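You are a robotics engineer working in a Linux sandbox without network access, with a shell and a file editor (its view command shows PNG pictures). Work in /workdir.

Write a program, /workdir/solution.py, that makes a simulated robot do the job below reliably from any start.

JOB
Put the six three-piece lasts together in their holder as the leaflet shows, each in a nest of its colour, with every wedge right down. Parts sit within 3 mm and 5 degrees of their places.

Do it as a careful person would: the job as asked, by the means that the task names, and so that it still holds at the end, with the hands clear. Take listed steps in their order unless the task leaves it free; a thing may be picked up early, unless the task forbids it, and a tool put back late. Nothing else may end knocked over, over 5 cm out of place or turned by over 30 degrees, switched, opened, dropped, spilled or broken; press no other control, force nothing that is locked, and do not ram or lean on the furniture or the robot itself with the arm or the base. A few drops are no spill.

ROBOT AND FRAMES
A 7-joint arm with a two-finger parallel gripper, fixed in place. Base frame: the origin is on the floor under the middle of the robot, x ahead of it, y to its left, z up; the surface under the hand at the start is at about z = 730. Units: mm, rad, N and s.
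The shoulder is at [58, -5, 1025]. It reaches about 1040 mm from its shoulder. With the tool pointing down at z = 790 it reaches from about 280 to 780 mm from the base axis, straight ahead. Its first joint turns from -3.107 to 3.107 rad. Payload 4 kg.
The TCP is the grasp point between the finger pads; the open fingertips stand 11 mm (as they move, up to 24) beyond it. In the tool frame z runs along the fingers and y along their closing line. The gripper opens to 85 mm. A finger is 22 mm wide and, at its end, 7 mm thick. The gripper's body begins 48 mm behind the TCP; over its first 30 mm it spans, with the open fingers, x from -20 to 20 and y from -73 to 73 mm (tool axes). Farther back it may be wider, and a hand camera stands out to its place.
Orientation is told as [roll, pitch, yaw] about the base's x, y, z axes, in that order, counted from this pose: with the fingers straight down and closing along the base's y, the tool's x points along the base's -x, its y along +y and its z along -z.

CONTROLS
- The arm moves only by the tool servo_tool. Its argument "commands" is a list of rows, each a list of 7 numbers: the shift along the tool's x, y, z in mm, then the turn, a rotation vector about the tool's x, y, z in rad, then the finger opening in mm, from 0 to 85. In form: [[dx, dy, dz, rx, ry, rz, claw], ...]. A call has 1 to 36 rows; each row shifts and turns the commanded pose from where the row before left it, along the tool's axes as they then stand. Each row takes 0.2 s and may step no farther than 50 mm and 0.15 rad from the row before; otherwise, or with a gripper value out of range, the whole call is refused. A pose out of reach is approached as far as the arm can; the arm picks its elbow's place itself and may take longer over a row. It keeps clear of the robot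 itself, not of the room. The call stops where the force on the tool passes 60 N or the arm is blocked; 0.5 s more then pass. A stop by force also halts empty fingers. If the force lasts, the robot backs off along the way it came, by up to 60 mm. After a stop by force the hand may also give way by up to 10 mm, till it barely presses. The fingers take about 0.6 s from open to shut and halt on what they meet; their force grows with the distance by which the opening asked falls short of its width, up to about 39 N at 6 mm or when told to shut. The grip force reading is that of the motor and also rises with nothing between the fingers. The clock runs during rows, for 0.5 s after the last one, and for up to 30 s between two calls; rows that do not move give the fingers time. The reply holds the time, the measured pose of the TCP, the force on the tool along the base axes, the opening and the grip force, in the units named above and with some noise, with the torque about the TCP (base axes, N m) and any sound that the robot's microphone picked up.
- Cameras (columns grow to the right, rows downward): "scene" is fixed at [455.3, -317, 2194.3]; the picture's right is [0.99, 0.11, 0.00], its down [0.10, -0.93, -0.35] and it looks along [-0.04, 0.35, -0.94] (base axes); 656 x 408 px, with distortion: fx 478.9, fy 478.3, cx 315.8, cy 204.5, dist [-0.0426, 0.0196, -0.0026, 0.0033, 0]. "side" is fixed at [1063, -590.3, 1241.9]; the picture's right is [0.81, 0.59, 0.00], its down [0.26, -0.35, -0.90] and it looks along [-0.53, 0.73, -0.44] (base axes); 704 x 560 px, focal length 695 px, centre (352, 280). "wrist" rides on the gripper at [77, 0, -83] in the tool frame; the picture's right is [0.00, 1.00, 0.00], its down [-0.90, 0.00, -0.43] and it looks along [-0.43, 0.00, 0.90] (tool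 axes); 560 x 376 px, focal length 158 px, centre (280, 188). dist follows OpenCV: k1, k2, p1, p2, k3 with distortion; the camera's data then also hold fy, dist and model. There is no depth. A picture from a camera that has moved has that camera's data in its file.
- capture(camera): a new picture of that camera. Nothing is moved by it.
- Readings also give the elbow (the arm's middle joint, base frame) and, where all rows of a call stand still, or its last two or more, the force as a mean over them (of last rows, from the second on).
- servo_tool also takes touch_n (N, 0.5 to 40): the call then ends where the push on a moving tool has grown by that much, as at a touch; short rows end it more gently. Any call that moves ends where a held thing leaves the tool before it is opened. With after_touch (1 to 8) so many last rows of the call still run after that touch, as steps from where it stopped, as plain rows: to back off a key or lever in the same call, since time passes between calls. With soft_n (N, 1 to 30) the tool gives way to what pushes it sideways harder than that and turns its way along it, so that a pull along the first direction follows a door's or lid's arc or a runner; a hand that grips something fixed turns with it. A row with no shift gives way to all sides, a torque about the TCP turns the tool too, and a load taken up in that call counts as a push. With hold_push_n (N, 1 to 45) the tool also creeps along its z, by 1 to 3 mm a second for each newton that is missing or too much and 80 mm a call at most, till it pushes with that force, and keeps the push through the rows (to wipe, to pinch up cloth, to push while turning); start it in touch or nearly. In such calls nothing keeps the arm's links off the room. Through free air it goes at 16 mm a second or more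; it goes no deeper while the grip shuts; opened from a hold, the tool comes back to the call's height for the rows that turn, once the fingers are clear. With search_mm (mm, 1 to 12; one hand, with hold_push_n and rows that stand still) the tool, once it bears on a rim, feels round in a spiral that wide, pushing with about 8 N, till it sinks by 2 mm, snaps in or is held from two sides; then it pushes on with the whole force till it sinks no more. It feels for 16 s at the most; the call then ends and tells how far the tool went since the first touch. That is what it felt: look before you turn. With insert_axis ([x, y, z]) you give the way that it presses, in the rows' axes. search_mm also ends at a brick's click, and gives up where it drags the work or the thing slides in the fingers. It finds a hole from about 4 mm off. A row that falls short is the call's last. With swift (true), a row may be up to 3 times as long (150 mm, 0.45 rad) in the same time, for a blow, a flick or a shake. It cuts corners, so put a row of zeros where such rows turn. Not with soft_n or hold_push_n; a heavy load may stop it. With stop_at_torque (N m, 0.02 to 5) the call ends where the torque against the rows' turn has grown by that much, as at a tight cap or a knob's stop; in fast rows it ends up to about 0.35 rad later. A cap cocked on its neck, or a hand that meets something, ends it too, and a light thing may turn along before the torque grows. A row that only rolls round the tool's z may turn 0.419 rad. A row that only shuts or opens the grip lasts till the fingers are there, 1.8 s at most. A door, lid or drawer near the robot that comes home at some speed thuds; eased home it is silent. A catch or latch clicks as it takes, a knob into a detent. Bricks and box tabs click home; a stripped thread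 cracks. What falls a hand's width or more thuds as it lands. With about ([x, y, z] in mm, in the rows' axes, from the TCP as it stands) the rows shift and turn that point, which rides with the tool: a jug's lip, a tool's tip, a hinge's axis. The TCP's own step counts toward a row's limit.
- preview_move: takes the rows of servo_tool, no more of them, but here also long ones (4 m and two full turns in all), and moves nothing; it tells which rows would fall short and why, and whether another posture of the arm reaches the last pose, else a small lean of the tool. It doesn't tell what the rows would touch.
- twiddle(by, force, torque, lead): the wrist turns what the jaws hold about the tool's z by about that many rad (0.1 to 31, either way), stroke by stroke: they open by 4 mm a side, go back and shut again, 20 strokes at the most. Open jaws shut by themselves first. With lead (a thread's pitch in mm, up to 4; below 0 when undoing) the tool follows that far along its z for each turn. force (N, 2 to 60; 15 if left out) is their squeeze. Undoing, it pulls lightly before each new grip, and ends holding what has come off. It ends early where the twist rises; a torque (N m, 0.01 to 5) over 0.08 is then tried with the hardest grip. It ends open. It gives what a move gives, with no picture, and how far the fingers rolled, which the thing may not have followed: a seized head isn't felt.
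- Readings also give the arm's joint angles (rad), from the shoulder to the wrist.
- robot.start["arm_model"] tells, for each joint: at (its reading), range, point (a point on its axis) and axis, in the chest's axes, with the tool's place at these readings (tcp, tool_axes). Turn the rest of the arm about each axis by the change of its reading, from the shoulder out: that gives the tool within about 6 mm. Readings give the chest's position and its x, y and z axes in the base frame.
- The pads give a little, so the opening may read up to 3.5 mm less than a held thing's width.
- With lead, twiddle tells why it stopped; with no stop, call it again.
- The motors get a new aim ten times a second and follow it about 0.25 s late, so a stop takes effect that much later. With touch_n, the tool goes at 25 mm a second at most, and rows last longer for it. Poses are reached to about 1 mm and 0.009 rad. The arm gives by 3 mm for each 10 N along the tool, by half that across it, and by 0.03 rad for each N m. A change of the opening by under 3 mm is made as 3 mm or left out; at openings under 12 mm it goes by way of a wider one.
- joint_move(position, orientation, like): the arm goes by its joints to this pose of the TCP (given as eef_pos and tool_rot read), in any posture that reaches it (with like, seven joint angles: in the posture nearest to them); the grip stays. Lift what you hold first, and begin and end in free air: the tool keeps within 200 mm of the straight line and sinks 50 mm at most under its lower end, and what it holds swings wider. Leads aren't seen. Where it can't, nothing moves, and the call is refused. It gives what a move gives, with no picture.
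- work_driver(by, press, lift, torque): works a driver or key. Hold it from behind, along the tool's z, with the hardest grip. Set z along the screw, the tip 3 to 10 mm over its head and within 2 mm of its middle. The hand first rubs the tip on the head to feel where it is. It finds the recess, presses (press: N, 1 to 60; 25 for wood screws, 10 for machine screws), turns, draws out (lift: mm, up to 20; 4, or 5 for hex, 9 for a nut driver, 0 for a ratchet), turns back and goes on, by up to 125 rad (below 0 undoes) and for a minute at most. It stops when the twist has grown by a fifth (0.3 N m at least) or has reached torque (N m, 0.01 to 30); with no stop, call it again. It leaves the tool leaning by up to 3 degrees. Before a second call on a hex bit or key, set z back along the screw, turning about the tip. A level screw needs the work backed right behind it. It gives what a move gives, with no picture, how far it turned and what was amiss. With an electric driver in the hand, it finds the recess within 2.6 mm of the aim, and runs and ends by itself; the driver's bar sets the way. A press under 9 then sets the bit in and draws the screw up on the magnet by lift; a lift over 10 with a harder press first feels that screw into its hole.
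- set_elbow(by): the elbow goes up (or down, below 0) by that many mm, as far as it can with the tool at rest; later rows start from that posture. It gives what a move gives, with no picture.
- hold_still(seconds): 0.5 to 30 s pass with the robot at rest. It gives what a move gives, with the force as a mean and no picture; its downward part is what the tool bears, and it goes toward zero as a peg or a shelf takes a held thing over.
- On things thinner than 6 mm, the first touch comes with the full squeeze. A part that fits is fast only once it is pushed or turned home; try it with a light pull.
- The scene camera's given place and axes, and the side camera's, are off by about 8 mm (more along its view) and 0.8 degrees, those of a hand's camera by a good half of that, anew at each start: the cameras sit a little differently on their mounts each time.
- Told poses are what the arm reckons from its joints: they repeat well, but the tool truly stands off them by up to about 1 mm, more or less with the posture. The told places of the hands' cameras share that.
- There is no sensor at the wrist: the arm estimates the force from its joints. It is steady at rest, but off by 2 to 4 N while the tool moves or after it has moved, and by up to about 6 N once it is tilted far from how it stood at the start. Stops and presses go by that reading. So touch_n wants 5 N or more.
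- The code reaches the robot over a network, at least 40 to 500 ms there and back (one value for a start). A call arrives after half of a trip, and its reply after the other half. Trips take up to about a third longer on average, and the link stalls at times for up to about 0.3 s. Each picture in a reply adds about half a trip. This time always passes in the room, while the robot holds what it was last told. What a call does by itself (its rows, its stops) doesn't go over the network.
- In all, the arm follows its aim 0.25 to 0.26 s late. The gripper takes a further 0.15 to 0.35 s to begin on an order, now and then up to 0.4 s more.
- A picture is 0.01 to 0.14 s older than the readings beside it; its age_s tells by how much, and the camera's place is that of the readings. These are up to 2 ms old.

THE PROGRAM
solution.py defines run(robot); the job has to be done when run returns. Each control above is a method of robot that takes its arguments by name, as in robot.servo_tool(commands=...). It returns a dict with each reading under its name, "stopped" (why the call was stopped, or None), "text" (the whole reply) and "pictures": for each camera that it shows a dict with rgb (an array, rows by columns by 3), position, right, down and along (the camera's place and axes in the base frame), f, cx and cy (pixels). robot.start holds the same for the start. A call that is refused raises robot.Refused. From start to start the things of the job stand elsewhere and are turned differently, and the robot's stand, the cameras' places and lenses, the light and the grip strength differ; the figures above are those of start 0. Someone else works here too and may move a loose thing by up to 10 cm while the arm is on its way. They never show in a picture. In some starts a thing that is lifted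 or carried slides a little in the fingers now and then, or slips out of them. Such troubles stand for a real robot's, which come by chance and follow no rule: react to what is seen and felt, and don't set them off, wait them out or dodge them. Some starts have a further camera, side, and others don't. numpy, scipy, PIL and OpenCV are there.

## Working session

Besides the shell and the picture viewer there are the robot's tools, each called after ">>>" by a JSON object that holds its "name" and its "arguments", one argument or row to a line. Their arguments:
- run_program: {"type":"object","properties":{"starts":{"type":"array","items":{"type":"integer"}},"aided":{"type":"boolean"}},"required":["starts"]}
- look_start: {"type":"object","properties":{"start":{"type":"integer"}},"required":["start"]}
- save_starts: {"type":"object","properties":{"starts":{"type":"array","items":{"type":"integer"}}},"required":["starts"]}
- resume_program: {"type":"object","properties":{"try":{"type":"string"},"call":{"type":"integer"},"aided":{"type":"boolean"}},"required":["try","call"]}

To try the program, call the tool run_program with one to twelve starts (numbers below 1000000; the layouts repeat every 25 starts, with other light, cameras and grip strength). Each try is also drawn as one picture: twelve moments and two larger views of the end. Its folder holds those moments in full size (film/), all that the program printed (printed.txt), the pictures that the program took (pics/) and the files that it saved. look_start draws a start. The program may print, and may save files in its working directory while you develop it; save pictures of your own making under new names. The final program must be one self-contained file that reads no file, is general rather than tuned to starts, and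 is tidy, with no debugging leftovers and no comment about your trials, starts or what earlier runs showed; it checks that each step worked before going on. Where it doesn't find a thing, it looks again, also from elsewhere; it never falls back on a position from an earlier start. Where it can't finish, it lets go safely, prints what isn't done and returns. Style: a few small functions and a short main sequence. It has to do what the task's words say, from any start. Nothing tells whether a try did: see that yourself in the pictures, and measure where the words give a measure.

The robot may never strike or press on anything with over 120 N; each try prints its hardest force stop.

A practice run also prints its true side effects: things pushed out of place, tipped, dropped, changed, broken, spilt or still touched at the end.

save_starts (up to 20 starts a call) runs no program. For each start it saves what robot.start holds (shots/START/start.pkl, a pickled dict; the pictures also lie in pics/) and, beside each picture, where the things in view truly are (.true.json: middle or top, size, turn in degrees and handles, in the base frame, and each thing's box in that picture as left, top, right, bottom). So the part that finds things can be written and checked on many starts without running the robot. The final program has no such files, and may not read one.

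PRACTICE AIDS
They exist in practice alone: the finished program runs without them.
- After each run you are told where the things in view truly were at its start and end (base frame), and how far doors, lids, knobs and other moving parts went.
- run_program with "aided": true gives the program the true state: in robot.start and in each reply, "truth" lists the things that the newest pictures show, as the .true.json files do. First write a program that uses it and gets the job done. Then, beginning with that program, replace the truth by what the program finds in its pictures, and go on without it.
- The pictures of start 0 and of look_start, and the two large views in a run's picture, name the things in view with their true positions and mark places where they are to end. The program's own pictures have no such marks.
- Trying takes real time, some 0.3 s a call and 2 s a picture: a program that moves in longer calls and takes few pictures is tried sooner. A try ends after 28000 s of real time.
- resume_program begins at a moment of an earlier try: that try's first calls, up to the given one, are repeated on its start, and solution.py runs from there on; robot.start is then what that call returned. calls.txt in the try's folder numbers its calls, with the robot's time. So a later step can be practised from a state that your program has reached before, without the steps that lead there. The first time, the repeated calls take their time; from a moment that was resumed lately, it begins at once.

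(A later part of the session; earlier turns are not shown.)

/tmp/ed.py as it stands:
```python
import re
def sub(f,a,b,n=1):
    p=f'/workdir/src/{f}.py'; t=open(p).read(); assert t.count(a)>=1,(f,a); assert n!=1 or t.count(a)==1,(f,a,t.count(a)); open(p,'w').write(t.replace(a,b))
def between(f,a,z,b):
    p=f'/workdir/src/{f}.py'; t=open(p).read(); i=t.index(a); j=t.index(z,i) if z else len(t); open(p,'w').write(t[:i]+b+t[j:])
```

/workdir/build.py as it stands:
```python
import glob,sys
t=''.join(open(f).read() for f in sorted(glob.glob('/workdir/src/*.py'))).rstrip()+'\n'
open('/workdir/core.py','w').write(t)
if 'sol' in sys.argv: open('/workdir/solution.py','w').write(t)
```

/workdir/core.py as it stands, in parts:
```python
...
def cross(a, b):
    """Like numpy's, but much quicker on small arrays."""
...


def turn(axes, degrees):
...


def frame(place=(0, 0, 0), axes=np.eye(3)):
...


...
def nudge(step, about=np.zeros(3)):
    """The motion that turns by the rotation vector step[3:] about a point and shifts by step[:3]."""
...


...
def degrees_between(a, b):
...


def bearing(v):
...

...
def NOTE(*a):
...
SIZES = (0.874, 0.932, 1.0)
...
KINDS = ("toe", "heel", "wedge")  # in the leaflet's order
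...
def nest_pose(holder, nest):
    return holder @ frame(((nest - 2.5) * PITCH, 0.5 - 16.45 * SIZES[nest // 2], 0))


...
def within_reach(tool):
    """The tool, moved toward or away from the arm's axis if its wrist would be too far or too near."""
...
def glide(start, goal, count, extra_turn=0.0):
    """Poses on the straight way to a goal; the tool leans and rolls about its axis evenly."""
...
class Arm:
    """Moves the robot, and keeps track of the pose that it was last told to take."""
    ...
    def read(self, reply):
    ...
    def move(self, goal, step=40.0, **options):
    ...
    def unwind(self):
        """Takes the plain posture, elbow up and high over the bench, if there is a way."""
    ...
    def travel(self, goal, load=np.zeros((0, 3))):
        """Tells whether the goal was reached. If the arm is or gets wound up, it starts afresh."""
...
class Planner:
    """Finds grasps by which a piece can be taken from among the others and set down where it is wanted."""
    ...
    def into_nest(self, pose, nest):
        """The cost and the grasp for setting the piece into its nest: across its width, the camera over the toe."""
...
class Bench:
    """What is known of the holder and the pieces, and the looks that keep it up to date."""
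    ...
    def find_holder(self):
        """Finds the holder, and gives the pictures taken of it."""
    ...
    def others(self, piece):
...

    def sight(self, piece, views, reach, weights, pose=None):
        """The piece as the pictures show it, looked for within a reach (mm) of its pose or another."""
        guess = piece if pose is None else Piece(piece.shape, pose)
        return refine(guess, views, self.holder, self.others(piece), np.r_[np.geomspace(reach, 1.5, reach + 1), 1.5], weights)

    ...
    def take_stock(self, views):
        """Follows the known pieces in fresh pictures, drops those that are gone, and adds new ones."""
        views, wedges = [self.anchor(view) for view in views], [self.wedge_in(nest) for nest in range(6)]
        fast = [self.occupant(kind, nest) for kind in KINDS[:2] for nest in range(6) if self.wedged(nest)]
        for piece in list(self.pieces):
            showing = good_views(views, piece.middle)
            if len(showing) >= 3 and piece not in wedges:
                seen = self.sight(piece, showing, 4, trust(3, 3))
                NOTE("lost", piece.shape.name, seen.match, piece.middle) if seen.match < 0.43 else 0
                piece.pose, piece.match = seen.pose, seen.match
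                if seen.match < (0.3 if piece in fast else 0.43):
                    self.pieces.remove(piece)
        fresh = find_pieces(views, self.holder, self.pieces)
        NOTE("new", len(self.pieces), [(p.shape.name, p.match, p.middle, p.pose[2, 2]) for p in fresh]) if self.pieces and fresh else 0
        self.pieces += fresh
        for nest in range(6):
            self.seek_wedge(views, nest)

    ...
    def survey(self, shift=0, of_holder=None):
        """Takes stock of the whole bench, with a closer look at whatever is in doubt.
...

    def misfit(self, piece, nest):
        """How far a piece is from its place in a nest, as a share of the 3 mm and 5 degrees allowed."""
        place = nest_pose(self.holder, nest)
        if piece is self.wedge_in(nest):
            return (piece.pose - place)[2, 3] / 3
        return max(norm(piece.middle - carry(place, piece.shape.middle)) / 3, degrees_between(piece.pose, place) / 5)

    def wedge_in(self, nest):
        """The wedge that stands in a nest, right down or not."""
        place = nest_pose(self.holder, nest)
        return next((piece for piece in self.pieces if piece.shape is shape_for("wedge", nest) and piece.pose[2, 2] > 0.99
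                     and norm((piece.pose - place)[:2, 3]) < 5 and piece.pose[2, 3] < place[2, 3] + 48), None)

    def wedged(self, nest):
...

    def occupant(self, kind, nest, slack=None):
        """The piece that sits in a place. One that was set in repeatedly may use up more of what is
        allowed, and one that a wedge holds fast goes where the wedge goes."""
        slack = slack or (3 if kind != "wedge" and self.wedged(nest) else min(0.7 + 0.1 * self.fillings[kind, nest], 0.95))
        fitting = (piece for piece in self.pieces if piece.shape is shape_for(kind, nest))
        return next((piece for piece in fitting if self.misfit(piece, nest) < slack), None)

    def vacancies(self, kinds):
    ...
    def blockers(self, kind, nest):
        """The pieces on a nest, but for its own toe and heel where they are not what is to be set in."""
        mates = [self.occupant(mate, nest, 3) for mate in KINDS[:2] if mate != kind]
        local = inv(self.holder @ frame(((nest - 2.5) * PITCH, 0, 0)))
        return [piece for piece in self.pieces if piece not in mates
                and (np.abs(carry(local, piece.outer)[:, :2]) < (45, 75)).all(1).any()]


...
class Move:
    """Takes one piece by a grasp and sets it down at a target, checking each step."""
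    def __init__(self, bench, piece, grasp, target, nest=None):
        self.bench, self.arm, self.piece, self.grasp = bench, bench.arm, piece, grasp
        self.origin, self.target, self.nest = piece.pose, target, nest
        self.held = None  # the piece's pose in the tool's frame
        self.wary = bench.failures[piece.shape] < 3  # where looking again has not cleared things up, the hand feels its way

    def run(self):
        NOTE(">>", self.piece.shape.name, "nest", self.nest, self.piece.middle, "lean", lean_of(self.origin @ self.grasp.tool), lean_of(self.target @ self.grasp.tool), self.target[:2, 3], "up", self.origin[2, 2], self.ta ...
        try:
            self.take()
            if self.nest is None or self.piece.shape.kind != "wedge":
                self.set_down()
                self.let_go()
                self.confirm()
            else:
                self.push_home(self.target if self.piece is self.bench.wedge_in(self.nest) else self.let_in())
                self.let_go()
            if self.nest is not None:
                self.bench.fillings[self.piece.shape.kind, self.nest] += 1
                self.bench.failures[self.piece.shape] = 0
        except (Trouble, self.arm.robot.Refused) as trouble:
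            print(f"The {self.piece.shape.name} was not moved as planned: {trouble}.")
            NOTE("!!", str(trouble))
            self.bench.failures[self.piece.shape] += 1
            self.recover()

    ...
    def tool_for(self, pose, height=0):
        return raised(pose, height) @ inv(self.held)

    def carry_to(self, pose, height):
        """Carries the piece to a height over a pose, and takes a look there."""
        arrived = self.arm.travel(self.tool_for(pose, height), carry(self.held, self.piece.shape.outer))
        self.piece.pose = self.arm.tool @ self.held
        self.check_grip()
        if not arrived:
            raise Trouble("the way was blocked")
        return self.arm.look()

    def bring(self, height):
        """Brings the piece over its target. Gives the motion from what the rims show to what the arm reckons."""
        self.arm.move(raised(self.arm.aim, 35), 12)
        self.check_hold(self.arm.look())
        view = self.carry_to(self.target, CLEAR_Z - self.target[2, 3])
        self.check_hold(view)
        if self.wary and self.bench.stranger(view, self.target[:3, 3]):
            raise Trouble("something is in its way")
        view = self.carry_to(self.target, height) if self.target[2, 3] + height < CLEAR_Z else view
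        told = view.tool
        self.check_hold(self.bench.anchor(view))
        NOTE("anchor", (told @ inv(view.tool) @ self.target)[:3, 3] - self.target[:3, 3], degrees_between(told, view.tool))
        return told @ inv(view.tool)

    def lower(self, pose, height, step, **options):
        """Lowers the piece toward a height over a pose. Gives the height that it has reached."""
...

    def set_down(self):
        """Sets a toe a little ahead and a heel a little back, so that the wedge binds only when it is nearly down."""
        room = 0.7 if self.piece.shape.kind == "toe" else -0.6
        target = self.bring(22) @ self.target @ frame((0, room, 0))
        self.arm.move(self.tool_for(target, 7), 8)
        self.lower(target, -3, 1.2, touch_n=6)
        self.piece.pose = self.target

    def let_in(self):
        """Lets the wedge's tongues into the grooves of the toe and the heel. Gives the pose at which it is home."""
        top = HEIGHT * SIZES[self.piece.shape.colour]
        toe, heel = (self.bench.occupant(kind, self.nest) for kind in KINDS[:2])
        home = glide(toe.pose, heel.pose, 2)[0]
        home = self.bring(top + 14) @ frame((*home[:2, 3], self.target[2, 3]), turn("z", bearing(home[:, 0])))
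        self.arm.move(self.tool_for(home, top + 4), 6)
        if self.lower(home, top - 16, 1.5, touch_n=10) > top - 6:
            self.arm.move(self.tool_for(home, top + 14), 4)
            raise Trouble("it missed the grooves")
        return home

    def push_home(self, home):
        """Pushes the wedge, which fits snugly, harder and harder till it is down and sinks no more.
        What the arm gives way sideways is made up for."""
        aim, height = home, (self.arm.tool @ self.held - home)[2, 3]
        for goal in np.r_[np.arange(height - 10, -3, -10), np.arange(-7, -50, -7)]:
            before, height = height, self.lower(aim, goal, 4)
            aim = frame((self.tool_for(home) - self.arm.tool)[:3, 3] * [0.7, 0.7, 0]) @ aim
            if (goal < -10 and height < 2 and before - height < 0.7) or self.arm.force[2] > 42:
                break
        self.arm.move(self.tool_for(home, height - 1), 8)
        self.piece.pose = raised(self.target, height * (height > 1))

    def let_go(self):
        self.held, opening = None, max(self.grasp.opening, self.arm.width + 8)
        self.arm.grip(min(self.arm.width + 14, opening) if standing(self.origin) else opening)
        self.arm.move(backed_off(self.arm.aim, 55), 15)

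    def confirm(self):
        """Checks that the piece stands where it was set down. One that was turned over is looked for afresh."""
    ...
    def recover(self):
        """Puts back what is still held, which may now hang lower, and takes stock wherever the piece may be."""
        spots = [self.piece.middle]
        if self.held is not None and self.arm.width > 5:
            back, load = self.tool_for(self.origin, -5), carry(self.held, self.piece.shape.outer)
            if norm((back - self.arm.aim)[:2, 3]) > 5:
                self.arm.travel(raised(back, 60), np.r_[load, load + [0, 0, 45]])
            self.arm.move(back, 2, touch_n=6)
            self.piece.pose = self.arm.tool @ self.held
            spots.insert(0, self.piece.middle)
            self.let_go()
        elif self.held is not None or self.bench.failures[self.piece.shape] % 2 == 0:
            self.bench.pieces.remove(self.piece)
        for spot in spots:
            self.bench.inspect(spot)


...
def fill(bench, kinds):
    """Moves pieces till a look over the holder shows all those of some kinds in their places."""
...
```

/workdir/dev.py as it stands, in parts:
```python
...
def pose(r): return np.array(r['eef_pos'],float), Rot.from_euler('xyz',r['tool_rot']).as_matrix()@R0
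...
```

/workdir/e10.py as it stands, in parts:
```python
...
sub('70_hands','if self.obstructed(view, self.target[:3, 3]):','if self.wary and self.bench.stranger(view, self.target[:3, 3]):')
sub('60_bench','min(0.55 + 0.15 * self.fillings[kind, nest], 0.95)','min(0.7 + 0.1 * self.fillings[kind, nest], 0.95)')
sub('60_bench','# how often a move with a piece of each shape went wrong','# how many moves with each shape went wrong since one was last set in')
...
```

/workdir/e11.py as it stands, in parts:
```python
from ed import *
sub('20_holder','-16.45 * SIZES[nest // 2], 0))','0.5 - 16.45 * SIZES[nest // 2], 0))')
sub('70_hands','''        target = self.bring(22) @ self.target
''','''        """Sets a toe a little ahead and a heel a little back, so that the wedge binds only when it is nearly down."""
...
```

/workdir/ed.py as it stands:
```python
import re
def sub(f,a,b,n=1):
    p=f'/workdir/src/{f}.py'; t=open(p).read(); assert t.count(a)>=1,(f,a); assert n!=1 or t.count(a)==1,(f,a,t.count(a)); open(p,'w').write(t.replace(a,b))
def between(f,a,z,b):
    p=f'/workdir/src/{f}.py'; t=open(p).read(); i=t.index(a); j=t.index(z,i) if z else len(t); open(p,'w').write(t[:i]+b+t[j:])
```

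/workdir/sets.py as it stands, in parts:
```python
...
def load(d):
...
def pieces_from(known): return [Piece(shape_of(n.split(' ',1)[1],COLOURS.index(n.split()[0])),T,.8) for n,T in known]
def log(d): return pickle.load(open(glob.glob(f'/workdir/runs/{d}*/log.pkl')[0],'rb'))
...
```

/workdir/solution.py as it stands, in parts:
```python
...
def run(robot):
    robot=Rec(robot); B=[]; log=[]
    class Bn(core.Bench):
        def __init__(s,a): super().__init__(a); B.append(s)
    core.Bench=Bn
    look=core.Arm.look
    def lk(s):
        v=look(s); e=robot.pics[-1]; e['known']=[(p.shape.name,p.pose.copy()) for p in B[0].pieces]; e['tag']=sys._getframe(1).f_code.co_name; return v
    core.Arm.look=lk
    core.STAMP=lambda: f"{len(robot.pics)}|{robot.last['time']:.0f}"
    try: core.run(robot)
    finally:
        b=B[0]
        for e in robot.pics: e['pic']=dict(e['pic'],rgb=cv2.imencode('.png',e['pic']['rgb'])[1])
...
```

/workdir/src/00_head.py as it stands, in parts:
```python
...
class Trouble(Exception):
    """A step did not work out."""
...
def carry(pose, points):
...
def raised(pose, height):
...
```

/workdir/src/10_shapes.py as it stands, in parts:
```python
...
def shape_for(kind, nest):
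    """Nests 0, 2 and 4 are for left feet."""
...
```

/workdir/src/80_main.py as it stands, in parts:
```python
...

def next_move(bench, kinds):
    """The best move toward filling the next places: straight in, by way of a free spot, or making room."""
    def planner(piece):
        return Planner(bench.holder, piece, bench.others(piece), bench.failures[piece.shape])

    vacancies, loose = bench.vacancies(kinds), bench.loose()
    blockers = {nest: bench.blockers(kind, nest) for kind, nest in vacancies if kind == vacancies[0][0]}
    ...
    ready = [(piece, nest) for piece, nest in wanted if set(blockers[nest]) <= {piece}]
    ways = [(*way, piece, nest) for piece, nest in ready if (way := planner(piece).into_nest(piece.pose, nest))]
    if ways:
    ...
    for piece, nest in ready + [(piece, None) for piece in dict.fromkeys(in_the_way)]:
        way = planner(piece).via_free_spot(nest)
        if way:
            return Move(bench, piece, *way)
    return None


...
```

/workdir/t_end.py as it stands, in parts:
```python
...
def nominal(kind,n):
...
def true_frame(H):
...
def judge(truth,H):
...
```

```bash
cd /workdir && export OMP_NUM_THREADS=1 OPENBLAS_NUM_THREADS=1 && cat > t_rev.py <<'E'
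from t_end import *
rows=[]
for d in sorted(sum([glob.glob(f'runs/{p}*') for p in sys.argv[1:]],[])):
    if 'All six' not in open(d+'/printed.txt').read(): continue
    L=pickle.load(open(d+'/log.pkl','rb')); H=L['holder']; T=true_frame(H)
    # stages: the last picture before the first heel / wedge is taken, and the end
    def truth_at(ks):
        o={}
        for k in ks:
            for r in judge(L['pics'][k]['truth'],H)[0]:
                if norm((r[2]-r[3])[:2])<8 and abs(r[2][2]-r[3][2])<5: o[r[:2]]=(r[2]-r[3])[:2]
        return o
    n=len(L['pics']); tr=truth_at(range(n-10,n))
    for p in pieces_from(L['known']):
        c=carry(inv(H)@p.pose,(p.shape.points.min(0)+p.shape.points.max(0))/2); nest=int(np.clip(round(c[0]/PITCH+2.5),0,5))
        if (p.shape.kind,nest) in tr: rows.append((d[5:],p.shape.kind,nest,(c-nominal(p.shape.kind,nest))[:2],tr[p.shape.kind,nest]))
for kind in KINDS:
    e=np.array([r[3] for r in rows if r[1]==kind]); t=np.array([r[4] for r in rows if r[1]==kind])
    print(kind,len(e),'true',t.mean(0),t.std(0),'est-true',(e-t).mean(0),(e-t).std(0),np.abs(e-t-(e-t).mean(0)).max(0))
    for c in range(3):
        k=np.array([r[2]//2==c for r in rows if r[1]==kind]); print('   ',c,t[k].mean(0),(e-t)[k].mean(0),(e-t)[k].std(0))
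for r in rows:
    if norm(r[4])>2.3 or norm(r[3])>2.5: print(r)
E
python3 t_rev.py 021 023 026 027
```

```text
toe 150 true [-0.05  0.91] [0.68 0.64] est-true [0.12 0.48] [0.53 0.33] [1.26 0.99]
    0 [0.16 0.78] [0.  0.5] [0.59 0.32]
    1 [-0.06  0.87] [0.04 0.45] [0.47 0.3 ]
    2 [-0.23  1.08] [0.31 0.5 ] [0.48 0.37]
heel 125 true [ 0.15 -0.57] [0.78 1.07] est-true [ 0.41 -0.12] [0.62 0.36] [2.02 1.02]
    0 [ 0.15 -0.33] [0.17 0.05] [0.7  0.38]
    1 [ 0.26 -1.08] [ 0.42 -0.21] [0.39 0.26]
    2 [-0.07 -0.05] [ 0.89 -0.28] [0.53 0.38]
wedge 125 true [ 0.16 -0.03] [0.69 0.87] est-true [0.21 0.28] [0.55 0.44] [1.46 1.4 ]
    0 [0.21 0.11] [-0.1  0.4] [0.51 0.39]
    1 [ 0.16 -0.37] [0.26 0.31] [0.42 0.38]
    2 [0.03 0.37] [ 0.73 -0.01] [0.43 0.52]
('021_start31', 'heel', 0, array([-2.68, -0.55]), array([-1.06, -1.14]))
('021_start31', 'heel', 2, array([-0.71, -3.2 ]), array([-1.19, -3.39]))
('021_start36', 'toe', 5, array([-1.53,  1.6 ]), array([-2.01,  1.41]))
('021_start38', 'heel', 2, array([ 1.8 , -2.17]), array([ 1.13, -1.48]))
('021_start40', 'heel', 2, array([ 1.88, -2.16]), array([ 1.34, -2.18]))
('023_start30', 'heel', 3, array([ 0.05, -2.58]), array([-0.5 , -2.89]))
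('023_start30', 'heel', 0, array([ 1.67, -1.9 ]), array([ 0.76, -2.05]))
('023_start35', 'heel', 2, array([ 0.95, -3.12]), array([ 0.22, -2.89]))
('023_start46', 'heel', 2, array([ 1.56, -2.12]), array([ 1.63, -1.98]))
('023_start47', 'toe', 5, array([0.17, 2.24]), array([-0.59,  2.32]))
('023_start49', 'heel', 3, array([ 1.08, -2.49]), array([ 0.71, -2.18]))
('023_start49', 'heel', 2, array([ 0.5 , -2.68]), array([ 0.42, -2.18]))
('026_start50', 'heel', 0, array([ 2.57, -0.47]), array([ 1.47, -1.34]))
('026_start51', 'heel', 3, array([-0.66, -2.72]), array([-0.87, -2.67]))
('026_start51', 'toe', 5, array([-1.08,  1.12]), array([-1.73,  1.55]))
('026_start53', 'heel', 0, array([ 0.92, -1.91]), array([ 0.55, -2.76]))
('026_start56', 'heel', 3, array([ 0.18, -2.84]), array([-0.2 , -2.69]))
('026_start61', 'heel', 5, array([ 2.43, -0.65]), array([ 0.38, -0.44]))
('027_start57', 'heel', 4, array([-1.6 ,  0.68]), array([-2.02,  1.49]))
('027_start58', 'heel', 0, array([2.45, 0.88]), array([1.47, 0.98]))
('027_start62', 'toe', 5, array([0.33, 2.97]), array([-0.89,  2.11]))
('027_start62', 'wedge', 5, array([1.93, 1.61]), array([2.2 , 2.05]))
('027_start64', 'heel', 2, array([ 1.17, -2.83]), array([ 0.28, -2.67]))
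```

```bash
cd /workdir && cp -r src src_027 && cat xw.py | head -60; tail -5 runs/023_start35/calls.txt; tail -3 runs/027_start64/calls.txt; tail -3 runs/027_start62/calls.txt; cat dev2.py
```

```text
import sys; sys.path.insert(0,'/workdir')
from t_end import *
import core,json
def run(robot):
    V=json.load(open('/workdir/variant.json'))
    robot=Rec(robot); L=log(V['run']); k=V['pic']-1; nest=V['nest']
    arm=Arm(robot); arm.mount=L['mount']; b=Bench(arm); b.holder=L['holder']; b.pieces=pieces_from(L['pics'][k]['known']); arm.claw=0
    b.fillings.update(product(KINDS[:2],range(6)))
    H=L['holder']; _,_,x=judge(L['pics'][-1]['truth'],H); H=true_frame(H)
    place=nest_pose(b.holder,nest)
    w=min((p for p in b.pieces if p.shape is shape_for('wedge',nest)),key=lambda p:norm((p.pose-place)[:2,3]))
    v=View(robot.start['pictures']['wrist'],arm.mount); v.tool,v.claw=v.told@inv(CAMERA),arm.width
    m=Move(b,w,Grasp(np.eye(4),14,34,0),place,nest); m.held=inv(v.tool)@w.pose; told=v.tool; m.check_hold(b.anchor(v))
    toe,heel=(b.occupant(kind,nest) for kind in KINDS[:2]); home=glide(toe.pose,heel.pose,2)[0]
    home=told@inv(v.tool)@frame((*home[:2,3],place[2,3]),turn('z',bearing(home[:,0])))
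    print('toe',(inv(place)@toe.pose)[:3,3],'heel',(inv(place)@heel.pose)[:3,3],'home',(inv(place)@home)[:3,3])
    views=[]
    def rep(tag):
        views.append(arm.look()); s=[]
        for t in sorted(robot.truth,key=lambda t:t['name'][-2:]):
            kind=t['name'].split()[-1]; c=carry(inv(H),np.array(t['centre'],float))-nominal(kind,nest)
            if norm(c[:2])<12: s.append(f"{kind[0]}{c.round(1)}t{t['tilt']}")
        loc=inv(place)@arm.tool@m.held if m.held is not None else np.eye(4)
        print(tag,loc[:3,3].round(1),'%.1f'%np.degrees(loc[1,2]),(arm.force@place[:3,:3]).round(),*s)
    exec(open('/workdir/'+V['code']).read(),globals(),dict(locals()))
    pickle.dump([v.rgb for v in views],open('views.pkl','wb'))
653 1121.2 s servo_tool
654 1121.4 s capture
655 1124.0 s servo_tool
656 1124.2 s capture
657 1135.7 s servo_tool
593 884.8 s servo_tool
594 884.9 s capture
595 894.6 s servo_tool
530 963.6 s servo_tool
531 964.0 s capture
532 975.3 s servo_tool
from core import *
import pickle,time,faulthandler,resource
class Rec:
    """wraps the robot, keeps the latest truth and logs calls"""
    def __init__(s,robot): s.r=robot; s.start=robot.start; s.Refused=robot.Refused; s.truth=robot.start.get('truth'); s.last=robot.start; s.pics=[]
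    def __getattr__(s,n):
        def f(**k):
            if not hasattr(Rec,'hang'): Rec.hang=open('hang.txt','w'); Rec.t=(time.time(),time.process_time())
            if time.time()-Rec.t[0]>25: print('long',len(s.pics),round(time.time()-Rec.t[0]),round(time.process_time()-Rec.t[1]),resource.getrusage(0).ru_maxrss//1000,file=Rec.hang,flush=True)
            x=getattr(s.r,n)(**k)
            Rec.t=(time.time(),time.process_time()); faulthandler.dump_traceback_later(100,repeat=True,file=Rec.hang)
            if 'truth' in x: s.truth=x['truth']
            if n=='capture': s.pics.append(dict(pic=x['pictures'][k['camera']],cam=k['camera'],truth=s.truth,width=s.last['gripper_width'],last={k:v for k,v in s.last.items() if k not in('pictures','truth')}))
            elif 'eef_pos' in x: s.last=x
            return x
        return f
np.set_printoptions(precision=2,suppress=True,linewidth=170)
```

```bash
cd /workdir && export OMP_NUM_THREADS=1 OPENBLAS_NUM_THREADS=1 && cat > e12.py <<'E'
from ed import *
sub('20_holder','0.5 - 16.45 * SIZES','-16.45 * SIZES')
between('60_bench','    def misfit(','    def wedge_in(','''    def offset(self, piece, nest):
        return piece.middle - carry(nest_pose(self.holder, nest), piece.shape.middle)

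    def misfit(self, piece, nest):
        """How far a piece is from its place in a nest, as a share of the 3 mm and 5 degrees allowed.
        A wedge answers for its own height, and for where it holds the toe and the heel."""
        place = nest_pose(self.holder, nest)
        if piece is self.wedge_in(nest):
            return max([(piece.pose - place)[2, 3]] + [norm(self.offset(mate, nest)[:2]) for mate in self.mates(nest)]) / 3
        return max(norm(self.offset(piece, nest)) / 3, degrees_between(piece.pose, place) / 5)

    def centring(self, nest):
        """The level motion that brings a nest's toe and heel, taken together, onto their places."""
        toe, heel = self.mates(nest)
        ahead, behind, span = self.offset(toe, nest), self.offset(heel, nest), toe.middle - heel.middle
        angle = cross(ahead - behind, span)[2] / (span @ span)
        return nudge(np.r_[-(ahead + behind)[:2] / 2, 0, 0, 0, angle], heel.middle + span / 2)

    def mates(self, nest):
        """The toe and the heel that stand in a nest, however well."""
        return [piece for kind in KINDS[:2] if (piece := self.occupant(kind, nest, 3))]

''')
sub('60_bench','min(0.7 + 0.1 * self.fillings[kind, nest], 0.95)','min(0.6 + 0.1 * self.fillings[kind, nest], 0.95)')
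sub('60_bench','''        mates = [self.occupant(mate, nest, 3) for mate in KINDS[:2] if mate != kind]
''','''        mates = [mate for mate in self.mates(nest) if mate.shape.kind != kind]
''')
sub('60_bench','''fast = [self.occupant(kind, nest) for kind in KINDS[:2] for nest in range(6) if self.wedged(nest)]''','''fast = [mate for nest in range(6) if self.wedged(nest) for mate in self.mates(nest)]''')
sub('70_hands','''self.push_home(self.target if self.piece is self.bench.wedge_in(self.nest) else self.let_in())''','''self.push_home(self.flush(self.origin) if self.piece is self.bench.wedge_in(self.nest) else self.let_in())''')
sub('70_hands','room = 0.7 if self.piece.shape.kind == "toe" else -0.6','room = 0.9 if self.piece.shape.kind == "toe" else -0.4')
sub('70_hands','''    def let_in(self):''','''    def flush(self, pose):
        """The pose, standing on the nest's floor."""
        return frame((*pose[:2, 3], self.target[2, 3]), turn("z", bearing(pose[:, 0])))

    def let_in(self):''')
sub('70_hands','''        toe, heel = (self.bench.occupant(kind, self.nest) for kind in KINDS[:2])
        home = glide(toe.pose, heel.pose, 2)[0]
        home = self.bring(top + 14) @ frame((*home[:2, 3], self.target[2, 3]), turn("z", bearing(home[:, 0])))
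''','''        toe, heel = self.bench.mates(self.nest)
        home = self.bring(top + 14) @ self.flush(glide(toe.pose, heel.pose, 2)[0])
''')
sub('70_hands','''        What the arm gives way sideways is made up for."""''','''        What the arm gives way sideways is made up for. Easing off, it slides the last to the middle of the nest."""''')
sub('70_hands','''        self.arm.move(self.tool_for(home, height - 1), 8)
''','''        NOTE("centre", (inv(self.target) @ self.bench.centring(self.nest) @ self.target)[:2, 3], bearing((inv(self.target) @ self.bench.centring(self.nest) @ self.target)[:, 0]))
        self.lower(self.bench.centring(self.nest) @ home, height - 0.5, 5)
        for mate in self.bench.mates(self.nest):
            mate.pose = self.target
''')
E
python3 e12.py && python3 build.py && cat > xc.py <<'E'
import sys; sys.path.insert(0,'/workdir')
from t_end import *
import core,os
RUNS={35:'023_start35',64:'027_start64',62:'027_start62',30:'023_start30',56:'026_start56',51:'026_start51'}
def run(robot):
    L=log(RUNS[int(os.getcwd().split('start')[-1])]); robot=Rec(robot)
    core.STAMP=lambda: f"{len(robot.pics)}|{robot.last['time']:.0f}"
    arm=Arm(robot); arm.mount=L['mount']; b=Bench(arm); b.holder=L['holder']; b.pieces=pieces_from(L['known']); b.fillings.update(product(KINDS,range(6)))
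    def rep():
        o={}
        for e in robot.pics[-10:]:
            rows,res,_=judge(e['truth'],b.holder)
            for r,x in zip(rows,res): o[r[1],r[0]]=f"{r[0][0]}{x.round(1)}z{r[2][2]-r[3][2]:.0f}t{r[4]['tilt']}"
        for n in range(6): print(n,*[o.get((n,k),'-') for k in ('toe','wedge','heel')],'| est',*[b.offset(m,n)[:2].dot(b.holder[:2,:2]).round(1) for m in b.mates(n)])
    rv=b.review
    def review(): rv(); rep()
    b.review=review; b.review()
    fill(b,KINDS)
E
cp xc.py solution.py
```

```text
(no output)
```

>>> {"name": "resume_program", "arguments": {
  "try": "023_start35",
  "call": 656,
  "aided": true
}}

```text
start 35: the program ran to its end; ended at 1321 s after 132 calls; force stops 0; side effects: none; picture: runs/028_start35/film.png
truly, at the start (base frame, mm): left last toe middle [44.0, 529.0, 756.0], turned 134.0 degrees; last heel middle [835.0, -54.0, 756.0], turned 130.0 degrees; last wedge middle [495.0, 184.0, 772.0], turned -45.0 degrees; right last toe middle [793.0, -146.0, 756.0], turned -73.0 degrees; last heel middle [165.0, 491.0, 765.0], turned 1.0 degrees; last wedge middle [304.0, 345.0, 772.0], turned 19.0 degrees; left last toe middle [916.0, 12.0, 758.0], turned 139.0 degrees; last heel middle [221.0, 387.0, 767.0], turned 177.0 degrees; last wedge middle [368.0, 219.0, 774.0], turned -50.0 degrees; right last toe middle [247.0, 658.0, 767.0], turned 75.0 degrees; last heel middle [738.0, -196.0, 748.0], turned 54.0 degrees; last wedge middle [517.0, 111.0, 774.0], turned -45.0 degrees; left last toe middle [620.0, -35.0, 769.0], turned 113.0 degrees; last heel middle [201.0, 581.0, 769.0], turned 47.0 degrees; last wedge middle [424.0, 163.0, 776.0], turned -41.0 degrees; right last toe middle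 [265.0, 525.0, 769.0], turned -158.0 degrees
truly, at the end (base frame, mm): left last toe middle [421.0, 508.0, 781.0], turned -45.0 degrees; last heel middle [432.0, 403.0, 781.0], turned -45.0 degrees; last wedge middle [392.0, 480.0, 788.0], turned -45.0 degrees; right last toe middle [479.0, 451.0, 781.0], turned -45.0 degrees; last heel middle [373.0, 462.0, 781.0], turned -45.0 degrees; last wedge middle [450.0, 421.0, 788.0], turned -45.0 degrees; left last toe middle [539.0, 393.0, 783.0], turned -46.0 degrees; last heel middle [547.0, 283.0, 783.0], turned -45.0 degrees; last wedge middle [507.0, 362.0, 790.0], turned -45.0 degrees; right last toe middle [598.0, 335.0, 783.0], turned -45.0 degrees; last heel middle [487.0, 342.0, 783.0], turned -44.0 degrees; last wedge middle [567.0, 303.0, 790.0], turned -45.0 degrees; left last toe middle [660.0, 276.0, 785.0], turned -45.0 degrees; last heel middle [661.0, 164.0, 785.0], turned -46.0 degrees; last wedge middle [625.0, 243.0, 792.0], turned -46.0 degrees; right last toe middle [717.0, 219.0, 785.0], turned -46.0 degrees
0 t[0.7 0.2]z0t0 w[ 0.3 -0. ]z0t0 h[-0.4  0.1]z0t0 | est [0.2 0.6] [-0.8  0.1]
1 t[-0.4  0.9]z0t0 w[-0.1 -0.7]z0t0 h[-0.8 -0.6]z0t0 | est [-0.2  1.3] [-0.2 -0.5]
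2 t[-0.2  1.3]z1t0 w[ 0.2 -1.2]z1t2 h[ 0.2 -2.9]z2t2 | est [0.2 1.7] [ 1.  -3.4]
3 t[-0.5  1.3]z1t0 w[-0.2 -0.5]z1t0 h[-0.2 -0.8]z1t0 | est [-0.2  1.4] [ 0.6 -0.9]
4 t[1.1 1.4]z1t0 w[ 0.8 -0.1]z1t1 - | est [0.7 2.1] [ 1.2 -0.7]
5 t[-0.6  1.4]z1t0 - h[-0.3  0.3]z1t0 | est [-0.1  2.2] [1.1 0.5]
0 t[0.7 0.2]z0t0 w[ 0.3 -0. ]z0t0 h[-0.4  0.1]z0t0 | est [0.6 0.8] [-0.1  0.3]
1 t[-0.4  0.9]z0t0 w[-0.1 -0.7]z0t0 h[-0.8 -0.6]z0t0 | est [0.3 1.2] [ 0.4 -0.4]
2 t[-0.9  0.6]z1t0 w[-0.5 -1.9]z1t1 h[-0.5 -2.2]z1t0 | est [-0.7  1.1] [-0.2 -2.9]
3 t[-0.5  1.3]z1t0 w[-0.2 -0.5]z1t0 h[-0.2 -0.8]z1t0 | est [-0.2  1.4] [ 0.4 -1. ]
4 t[1.1 1.4]z1t0 w[ 0.8 -1.5]z1t0 - | est [0.7 2. ] [ 0.9 -2.2]
5 t[-0.6  1.4]z1t0 - h[-1.7 -1.1]z1t0 | est [-0.6  1.9] [ 0.  -1.3]
0 t[0.7 0.2]z0t0 w[ 0.3 -0. ]z0t0 h[-0.4  0.1]z0t0 | est [0.1 0.8] [-0.5  0.4]
1 t[-0.4  0.9]z0t0 w[-0.1 -0.7]z0t0 h[-0.1  0.1]z0t0 | est [-0.1  1.3] [ 0.1 -0.4]
2 t[-0.9  0.6]z1t0 w[-1.2 -1.2]z1t1 h[-1.2 -1.5]z1t0 | est [-0.7  0.9] [-0.5 -2.3]
3 t[-0.5  1.3]z1t0 w[-0.2 -0.5]z1t0 h[-0.2 -0.8]z1t0 | est [-0.2  1.3] [ 0.4 -1. ]
4 t[1.1 1.4]z1t0 w[ 0.8 -1.5]z1t0 - | est [0.8 1.9] [ 0.9 -2.2]
5 t[-0.6  1.4]z1t0 - h[-1.7 -1.1]z1t0 | est [-0.6  1.9] [-0.2 -1.2]
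0 t[0.7 0.2]z0t0 w[ 0.3 -0. ]z0t0 h[-0.4  0.1]z0t0 | est [0.5 0.8] [-0.1  0.3]
1 t[-0.4  0.9]z0t0 w[-0.1 -0.7]z0t0 h[-0.1  0.1]z0t0 | est [0.2 1.2] [ 0.4 -0.5]
2 t[-0.9  0.6]z1t0 w[-1.2 -1.2]z1t1 h[-1.2 -1.5]z1t0 | est [-0.7  0.9] [-0.7 -2.3]
3 t[-0.5  1.3]z1t0 w[-0.2 -0.5]z1t0 h[-0.2 -0.8]z1t0 | est [-0.3  1.3] [ 0.5 -1. ]
4 t[1.1 1.4]z1t0 w[ 0.1 -0.8]z1t0 - | est [0.8 1.9] [ 0.3 -1.5]
5 t[-0.6  1.4]z1t0 - h[-1.7 -1.1]z1t0 | est [-0.6  1.9] [ 0.1 -1.3]
```

```bash
cd /workdir && grep -v seek runs/028_start35/notes.txt | cut -c1-220
```

```text
10|1145 >> blue wedge nest 4 [627.4 243.1 783.7] lean 0.76 0.01 [626.5 243.6] up 1.00 1.00 c 0.48
11|1156 pre 0.51 [0.0 0.4 -0.1] 0.10 False
11|1160 grip 14.70 13.57 [3.0 1.7 -0.2]
11|1162 low -7.00 [0.2 1.5 -1.6] [1.4 2.0] 0.25 False [-0.5 0.9 8.6]
11|1163 low -14.00 [0.3 3.2 -2.1] [1.5 2.8] 0.55 False [-2.4 1.6 15.3]
11|1163 centre [-1.0 -0.7] -0.37
11|1164 low -2.56 [1.3 0.0 -2.2] [1.5 -0.3] 0.27 False [0.8 0.9 -0.5]
11|1167 >> blue wedge nest 5 [686.1 184.7 783.0] lean 1.18 0.01 [685.2 184.8] up 1.00 1.00 c 0.48
12|1168 pre 0.56 [-0.1 0.6 -0.2] 0.15 False
12|1172 grip 14.70 13.57 [1.1 1.6 0.0]
12|1173 low -7.00 [-0.6 1.2 -2.1] [0.2 1.8] 0.17 False [0.5 1.0 7.1]
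12|1174 low -14.00 [-1.0 2.7 -2.3] [0.3 2.6] 0.44 False [-3.3 0.5 16.1]
12|1174 centre [-0.6 -1.3] -0.96
12|1176 low -2.78 [0.2 0.7 -2.3] [0.5 0.0] 0.09 False [1.0 1.5 0.8]
12|1178 >> yellow wedge nest 2 [509.2 360.9 782.1] lean 1.57 0.01 [509.7 362.0] up 1.00 1.00 c 0.54
13|1181 pre 0.54 [0.1 -0.2 0.2] 0.05 False
13|1186 grip 14.70 13.82 [1.7 0.3 0.9]
13|1187 low -7.00 [-0.3 2.1 -0.8] [0.7 0.3] 0.51 False [1.3 -0.3 8.1]
13|1188 low -14.00 [-0.5 3.7 -1.7] [0.6 0.9] 0.78 False [0.9 -0.8 16.9]
13|1189 low -21.00 [-0.4 4.9 -1.7] [0.7 0.8] 0.88 False [-0.3 -2.5 28.1]
13|1189 centre [-0.7 0.9] -0.68
13|1190 low -2.21 [-0.1 0.7 -1.5] [0.2 -0.2] 0.36 False [3.5 1.6 0.4]
23|1220 review ((0.69 0.53) (0.69 0.40) (0.81 0.46) (0.79 0.53) (0.79 0.81) (0.84 0.77) (0.66 0.28) (0.67 0.32) (0.78 0.97) (0.81 0.40) (0.77 0.86) (0.84 0.65) (0.57 0.34) (0.55 0.40) (0.58 0.97) (0.59 0.48) (0.57 0.79) 
23|1220 >> yellow wedge nest 2 [508.3 361.5 782.5] lean 1.10 0.01 [509.7 362.0] up 1.00 1.00 c 0.54
24|1231 pre 0.47 [0.2 0.5 -0.2] 0.20 False
24|1236 grip 14.70 13.82 [-1.0 -0.9 1.2]
24|1237 low -7.00 [-0.6 1.9 -0.8] [-0.8 1.0] 0.38 False [-1.7 -1.3 8.1]
24|1238 low -14.00 [-0.8 3.9 -1.8] [-0.7 1.9] 0.77 False [-2.4 -1.7 17.4]
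24|1239 low -21.00 [-1.1 5.0 -1.8] [-0.7 1.8] 0.89 False [-3.8 -2.7 26.2]
24|1239 centre [0.4 0.9] -0.44
24|1240 low -2.34 [-0.5 0.2 -1.6] [-0.3 0.1] 0.15 False [1.0 -1.0 0.2]
34|1270 review ((0.73 0.49) (0.75 0.52) (0.81 0.43) (0.78 0.51) (0.78 0.75) (0.84 0.72) (0.69 0.51) (0.71 0.29) (0.81 0.78) (0.83 0.39) (0.78 0.87) (0.84 0.61) (0.58 0.28) (0.60 0.45) (0.61 0.77) (0.60 0.44) (0.59 0.81) 
34|1270 >> blue wedge nest 4 [626.7 242.2 783.5] lean 1.03 0.01 [626.5 243.6] up 1.00 1.00 c 0.48
35|1282 pre 0.56 [0.1 0.4 -0.1] 0.12 False
35|1286 grip 14.70 13.57 [3.4 0.2 0.5]
35|1287 low -7.00 [-0.5 1.8 -1.6] [0.9 1.5] 0.40 False [-0.6 0.9 9.1]
35|1288 low -14.00 [-0.5 3.4 -2.3] [1.2 2.2] 0.65 False [-0.7 0.0 15.8]
35|1288 centre [-0.9 0.2] -0.16
35|1289 low -2.76 [-0.3 0.4 -3.0] [0.2 0.2] 0.24 False [1.7 0.0 -0.3]
45|1320 review ((0.71 0.52) (0.69 0.43) (0.80 0.40) (0.76 0.55) (0.79 0.77) (0.84 0.74) (0.64 0.43) (0.70 0.33) (0.81 0.80) (0.82 0.42) (0.78 0.60) (0.80 0.65) (0.56 0.32) (0.58 0.39) (0.59 0.80) (0.60 0.46) (0.57 0.69) 
```

```bash
cd /workdir && export OMP_NUM_THREADS=1 OPENBLAS_NUM_THREADS=1 && cat > e13.py <<'E'
from ed import *
between('60_bench','    def misfit(','    def mates(','''    def misfit(self, piece, nest):
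        """How far a piece is from its place in a nest, as a share of the 3 mm and 5 degrees allowed."""
        place = nest_pose(self.holder, nest)
        if piece is self.wedge_in(nest):
            return (piece.pose - place)[2, 3] / 3
        return max(norm(self.offset(piece, nest)) / 3, degrees_between(piece.pose, place) / 5)

    def strays(self, allowed):
        """The toes and heels, with their nests, that stand so many mm off their places, seen from above."""
        return [(piece, nest) for nest in range(6) for piece in self.mates(nest) if norm(self.offset(piece, nest)[:2]) > allowed]

''')
sub('60_bench','''        fast = [mate for nest in range(6) if self.wedged(nest) for mate in self.mates(nest)]
''','''        wedged = self.wedged_pieces()
''')
sub('60_bench','0.3 if piece in fast else','0.3 if piece in wedged else')
sub('60_bench','''    def occupant(self''','''    def wedged_pieces(self):
        return [piece for nest in range(6) if self.wedged(nest) for piece in self.mates(nest)]

    def occupant(self''')
sub('60_bench','''        allowed, and one that a wedge holds fast goes where the wedge goes."""''','''        allowed, and one beside a wedge is not to be taken out again."""''')
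sub('70_hands','''        self.held = None  # the piece's pose in the tool's frame
''','''        self.held = None  # the piece's pose in the tool's frame
        self.drift = np.eye(4)  # the motion from what the rims show to what the arm reckons
''')
between('70_hands','''            if self.nest is None or self.piece.shape.kind != "wedge":''','''            if self.nest is not None:
''','''            if self.nest is not None and self.piece.shape.kind == "wedge":
                self.push_home(self.target if self.piece is self.bench.wedge_in(self.nest) else self.let_in())
                self.let_go()
            else:
                self.set_down()
                self.let_go()
                self.confirm()
''')
sub('70_hands','return raised(pose, height) @ inv(self.held)','return self.drift @ raised(pose, height) @ inv(self.held)')
sub('70_hands','''"""Brings the piece over its target. Gives the motion from what the rims show to what the arm reckons."""''','''"""Brings the piece to a height over its target."""''')
sub('70_hands','''        return told @ inv(view.tool)
''','''        self.drift = told @ inv(view.tool)
''')
sub('70_hands','''        self.piece.pose = self.arm.tool @ self.held
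        NOTE("low"''','''        self.piece.pose = inv(self.drift) @ self.arm.tool @ self.held
        NOTE("low"''')
between('70_hands','    def set_down(self):','    def let_go(self):','''    def set_down(self):
        """Sets a toe a little ahead and a heel a little back, so that the wedge binds only when it is nearly down.
        Beside a wedge, they are only slid into place."""
        if self.piece in self.bench.wedged_pieces():
            self.lower(self.target, 0, 0.5)
        else:
            self.bring(22)
            seat = self.target @ frame((0, 0.9 if self.piece.shape.kind == "toe" else -0.4, 0))
            self.arm.move(self.tool_for(seat, 7), 8)
            self.lower(seat, -3, 1.2, touch_n=6)
        self.piece.pose = self.target

    def let_in(self):
        """Lets the wedge's tongues into the grooves of the toe and the heel. Gives the pose at which it is home."""
        top = HEIGHT * SIZES[self.piece.shape.colour]
        toe, heel = self.bench.mates(self.nest)
        between = glide(toe.pose, heel.pose, 2)[0]
        home = frame((*between[:2, 3], self.target[2, 3]), turn("z", bearing(between[:, 0])))
        self.bring(top + 14)
        self.arm.move(self.tool_for(home, top + 4), 6)
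        if self.lower(home, top - 16, 1.5, touch_n=10) > top - 6:
            self.arm.move(self.tool_for(home, top + 14), 4)
            raise Trouble("it missed the grooves")
        return home

    def push_home(self, home):
        """Pushes the wedge, which fits snugly, harder and harder till it is down and sinks no more.
        What the arm gives way sideways is made up for. Easing off, it draws the wedge to the middle of the nest."""
        aim, height = home, (self.piece.pose - home)[2, 3]
        for goal in np.r_[np.arange(height - 8, 0, -8), np.arange(-4, -50, -4)]:
            before, height = height, self.lower(aim, goal, 4)
            aim = frame((self.tool_for(home) - self.arm.tool)[:3, 3] * [0.7, 0.7, 0]) @ aim
            if (goal < -10 and height < 2 and before - height < 0.5) or self.arm.force[2] > 42:
                break
        self.lower(self.target @ frame((0, 0.5, 0)), height - 0.5, 5)
        self.piece.pose = raised(self.target, height * (height > 1))

''')
sub('70_hands','''        elif self.held is not None or self.bench.failures[self.piece.shape] % 2 == 0:
''','''        elif self.held is not None or (self.bench.failures[self.piece.shape] % 2 == 0 and self.piece not in self.bench.wedged_pieces()):
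''')
sub('80_main','''def next_move(bench, kinds):
    """The best move toward filling the next places: straight in, by way of a free spot, or making room."""
    def planner(piece):
        return Planner(bench.holder, piece, bench.others(piece), bench.failures[piece.shape])

''','''def next_move(bench, kinds):
    """The best move toward filling the next places: straight in, by way of a free spot, or making room."""
''')
sub('80_main','way := planner(piece)','way := bench.planner(piece)')
sub('80_main','way = planner(piece)','way = bench.planner(piece)')
sub('60_bench','''    def sight(self''','''    def planner(self, piece):
        return Planner(self.holder, piece, self.others(piece), self.failures[piece.shape])

    def sight(self''')
sub('80_main','''def run(robot):''','''def true_up(bench):
    """Slides back the toes and heels that the wedges have pushed near or past what is allowed."""
    for allowed in (2.2, 2.5, 2.8):
        for piece, nest in bench.strays(allowed):
            way = bench.planner(piece).into_nest(piece.pose, nest)
            NOTE("stray", piece.shape.name, nest, bench.offset(piece, nest) @ bench.holder[:3, :3], bool(way))
            if way:
                Move(bench, piece, way[1], nest_pose(bench.holder, nest), nest).run()
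        fill(bench, KINDS)
        if not bench.strays(allowed + 0.3):
            return


def run(robot):''')
E
python3 e13.py && sed -n '/^def true_up/,$p' src/80_main.py
```

```text
def true_up(bench):
    """Slides back the toes and heels that the wedges have pushed near or past what is allowed."""
    for allowed in (2.2, 2.5, 2.8):
        for piece, nest in bench.strays(allowed):
            way = bench.planner(piece).into_nest(piece.pose, nest)
            NOTE("stray", piece.shape.name, nest, bench.offset(piece, nest) @ bench.holder[:3, :3], bool(way))
            if way:
                Move(bench, piece, way[1], nest_pose(bench.holder, nest), nest).run()
        fill(bench, KINDS)
        if not bench.strays(allowed + 0.3):
            return


def run(robot):
    bench = Bench(Arm(robot))
    try:
        bench.arm.unwind()
        bench.survey(of_holder=bench.find_holder())
        for count in (1, 2, 3):
            fill(bench, KINDS[:count])
        print("All six lasts are in their nests.")
    except (Trouble, robot.Refused) as trouble:
        undone = [f"{shape_for(*place).name} in nest {place[1] + 1}" for place in bench.vacancies(KINDS)]
        print(f"Stopped, as {trouble}. Not done: {', '.join(undone)}.")
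    bench.arm.travel(within_reach(raised(bench.arm.aim, 80)))
```

```bash
cd /workdir && export OMP_NUM_THREADS=1 OPENBLAS_NUM_THREADS=1 && cat > e14.py <<'E'
from ed import *
between('80_main','def true_up(bench):',None,'''def true_up(bench):
    """Slides back the toes and heels that the wedges have pushed nearly as far as is allowed."""
    for allowed in (2.2, 2.5, 2.8):
        strays = bench.strays(allowed)
        if not strays:
            return
        for piece, nest in strays:
            way = bench.planner(piece).into_nest(piece.pose, nest)
            NOTE("stray", piece.shape.name, nest, bench.offset(piece, nest) @ bench.holder[:3, :3], bool(way))
            if way:
                Move(bench, piece, way[1], nest_pose(bench.holder, nest), nest).run()
        fill(bench, KINDS)
    if bench.strays(3):
        raise Trouble("a piece stays off its place")


def run(robot):
    bench = Bench(Arm(robot))
    try:
        bench.arm.unwind()
        bench.survey(of_holder=bench.find_holder())
        for count in (1, 2, 3):
            fill(bench, KINDS[:count])
        true_up(bench)
        print("All six lasts are in their nests.")
    except (Trouble, robot.Refused) as trouble:
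        places = bench.vacancies(KINDS) + [(piece.shape.kind, nest) for piece, nest in bench.strays(3)]
        undone = [f"{shape_for(kind, nest).name} in nest {nest + 1}" for kind, nest in dict.fromkeys(places)]
        print(f"Stopped, as {trouble}. Not done: {', '.join(undone)}.")
    bench.arm.travel(within_reach(raised(bench.arm.aim, 80)))
''')
E
python3 e14.py && python3 build.py && sed -i 's/    fill(b,KINDS)/    st=b.strays; b.strays=lambda a: st(a-0.3); true_up(b)/' xc.py && cp xc.py solution.py
```

```text
(no output)
```

>>> {"name": "resume_program", "arguments": {
  "try": "023_start35",
  "call": 656,
  "aided": true
}}

```text
start 35: the program ran to its end; ended at 1262 s after 96 calls; force stops 0; side effects: none; picture: runs/029_start35/film.png
truly, at the start (base frame, mm): left last toe middle [44.0, 529.0, 756.0], turned 134.0 degrees; last heel middle [835.0, -54.0, 756.0], turned 130.0 degrees; last wedge middle [495.0, 184.0, 772.0], turned -45.0 degrees; right last toe middle [793.0, -146.0, 756.0], turned -73.0 degrees; last heel middle [165.0, 491.0, 765.0], turned 1.0 degrees; last wedge middle [304.0, 345.0, 772.0], turned 19.0 degrees; left last toe middle [916.0, 12.0, 758.0], turned 139.0 degrees; last heel middle [221.0, 387.0, 767.0], turned 177.0 degrees; last wedge middle [368.0, 219.0, 774.0], turned -50.0 degrees; right last toe middle [247.0, 658.0, 767.0], turned 75.0 degrees; last heel middle [738.0, -196.0, 748.0], turned 54.0 degrees; last wedge middle [517.0, 111.0, 774.0], turned -45.0 degrees; left last toe middle [620.0, -35.0, 769.0], turned 113.0 degrees; last heel middle [201.0, 581.0, 769.0], turned 47.0 degrees; last wedge middle [424.0, 163.0, 776.0], turned -41.0 degrees; right last toe middle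 [265.0, 525.0, 769.0], turned -158.0 degrees
truly, at the end (base frame, mm): left last toe middle [421.0, 508.0, 781.0], turned -45.0 degrees; last heel middle [431.0, 403.0, 781.0], turned -45.0 degrees; last wedge middle [392.0, 480.0, 788.0], turned -45.0 degrees; right last toe middle [479.0, 451.0, 781.0], turned -45.0 degrees; last heel middle [373.0, 462.0, 781.0], turned -45.0 degrees; last wedge middle [450.0, 421.0, 788.0], turned -45.0 degrees; left last toe middle [541.0, 393.0, 783.0], turned -45.0 degrees; last heel middle [547.0, 283.0, 783.0], turned -45.0 degrees; last wedge middle [510.0, 363.0, 790.0], turned -45.0 degrees; right last toe middle [598.0, 335.0, 783.0], turned -45.0 degrees; last heel middle [489.0, 342.0, 783.0], turned -45.0 degrees; last wedge middle [567.0, 303.0, 790.0], turned -45.0 degrees; left last toe middle [657.0, 276.0, 785.0], turned -45.0 degrees; last heel middle [663.0, 164.0, 785.0], turned -46.0 degrees; last wedge middle [625.0, 243.0, 792.0], turned -44.0 degrees; right last toe middle [717.0, 218.0, 785.0], turned -45.0 degrees
0 t[0.7 0.2]z0t0 w[ 0.3 -0. ]z0t0 h[-0.4  0.1]z0t0 | est [0.2 0.8] [-0.9  0.1]
1 t[-0.4  0.9]z0t0 w[-0.1 -0.7]z0t0 h[-0.8 -0.6]z0t0 | est [-0.4  1.4] [-0.2 -0.6]
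2 t[-0.2  1.3]z1t0 w[ 0.2 -1.2]z1t2 h[ 0.2 -2.9]z2t2 | est [0.1 1.8] [ 1.  -3.4]
3 t[-0.5  1.3]z1t0 w[-0.2 -0.5]z1t0 h[-0.2 -0.8]z1t0 | est [-0.3  1.5] [ 0.7 -0.9]
4 t[1.1 1.4]z1t0 w[ 0.8 -0.1]z1t1 - | est [0.6 2.2] [ 1.2 -0.7]
5 t[-0.6  1.4]z1t0 - h[-0.3  0.3]z1t0 | est [-0.2  2.2] [1.2 0.4]
0 t[0.7 0.2]z0t0 w[ 0.3 -0. ]z0t0 h[-0.4  0.1]z0t0 | est [0.5 0.8] [-0.3  0.3]
1 t[-0.4  0.9]z0t0 w[-0.1 -0.7]z0t0 h[-0.8 -0.6]z0t0 | est [0.2 1.4] [-0.1 -0.4]
2 t[0.5 2. ]z1t0 w[0.2 1.6]z1t0 h[ 0.2 -0.1]z1t0 | est [0.3 2.2] [ 0.1 -0.3]
3 t[-0.5  1.3]z1t0 w[-0.2 -0.5]z1t0 h[-0.2 -0.8]z1t0 | est [-0.3  1.3] [ 0.8 -0.9]
4 t[-1.1 -0.7]z1t0 w[ 0.1 -0.8]z1t1 - | est [-0.8  0.3] [ 0.8 -1.6]
5 t[ 0.8 -0. ]z1t0 - h[-1.  -1.9]z1t0 | est [1.2 0.4] [ 1.4 -2.3]
0 t[0.7 0.2]z0t0 w[ 0.3 -0. ]z0t0 h[-0.4  0.1]z0t0 | est [0.3 0.5] [0.  0.1]
1 t[-0.4  0.9]z0t0 w[-0.1 -0.7]z0t0 h[-0.8 -0.6]z0t0 | est [-0.   1.2] [ 0.1 -0.5]
2 t[0.5 2. ]z1t0 w[0.2 1.6]z1t0 h[ 0.2 -0.1]z1t0 | est [0.3 2. ] [ 0.3 -0.4]
3 t[-0.5  1.3]z1t0 w[-0.2 -0.5]z1t0 h[-0.2 -0.8]z1t0 | est [-0.3  1.3] [ 0.5 -0.9]
4 t[-1.1 -0.7]z1t0 w[ 0.1 -0.8]z1t1 - | est [-0.8  0.3] [ 1.1 -1.6]
5 t[0.1 0.7]z1t0 - h[-0.3  0.3]z1t0 | est [0.5 1.6] [ 1.1 -0.5]
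```

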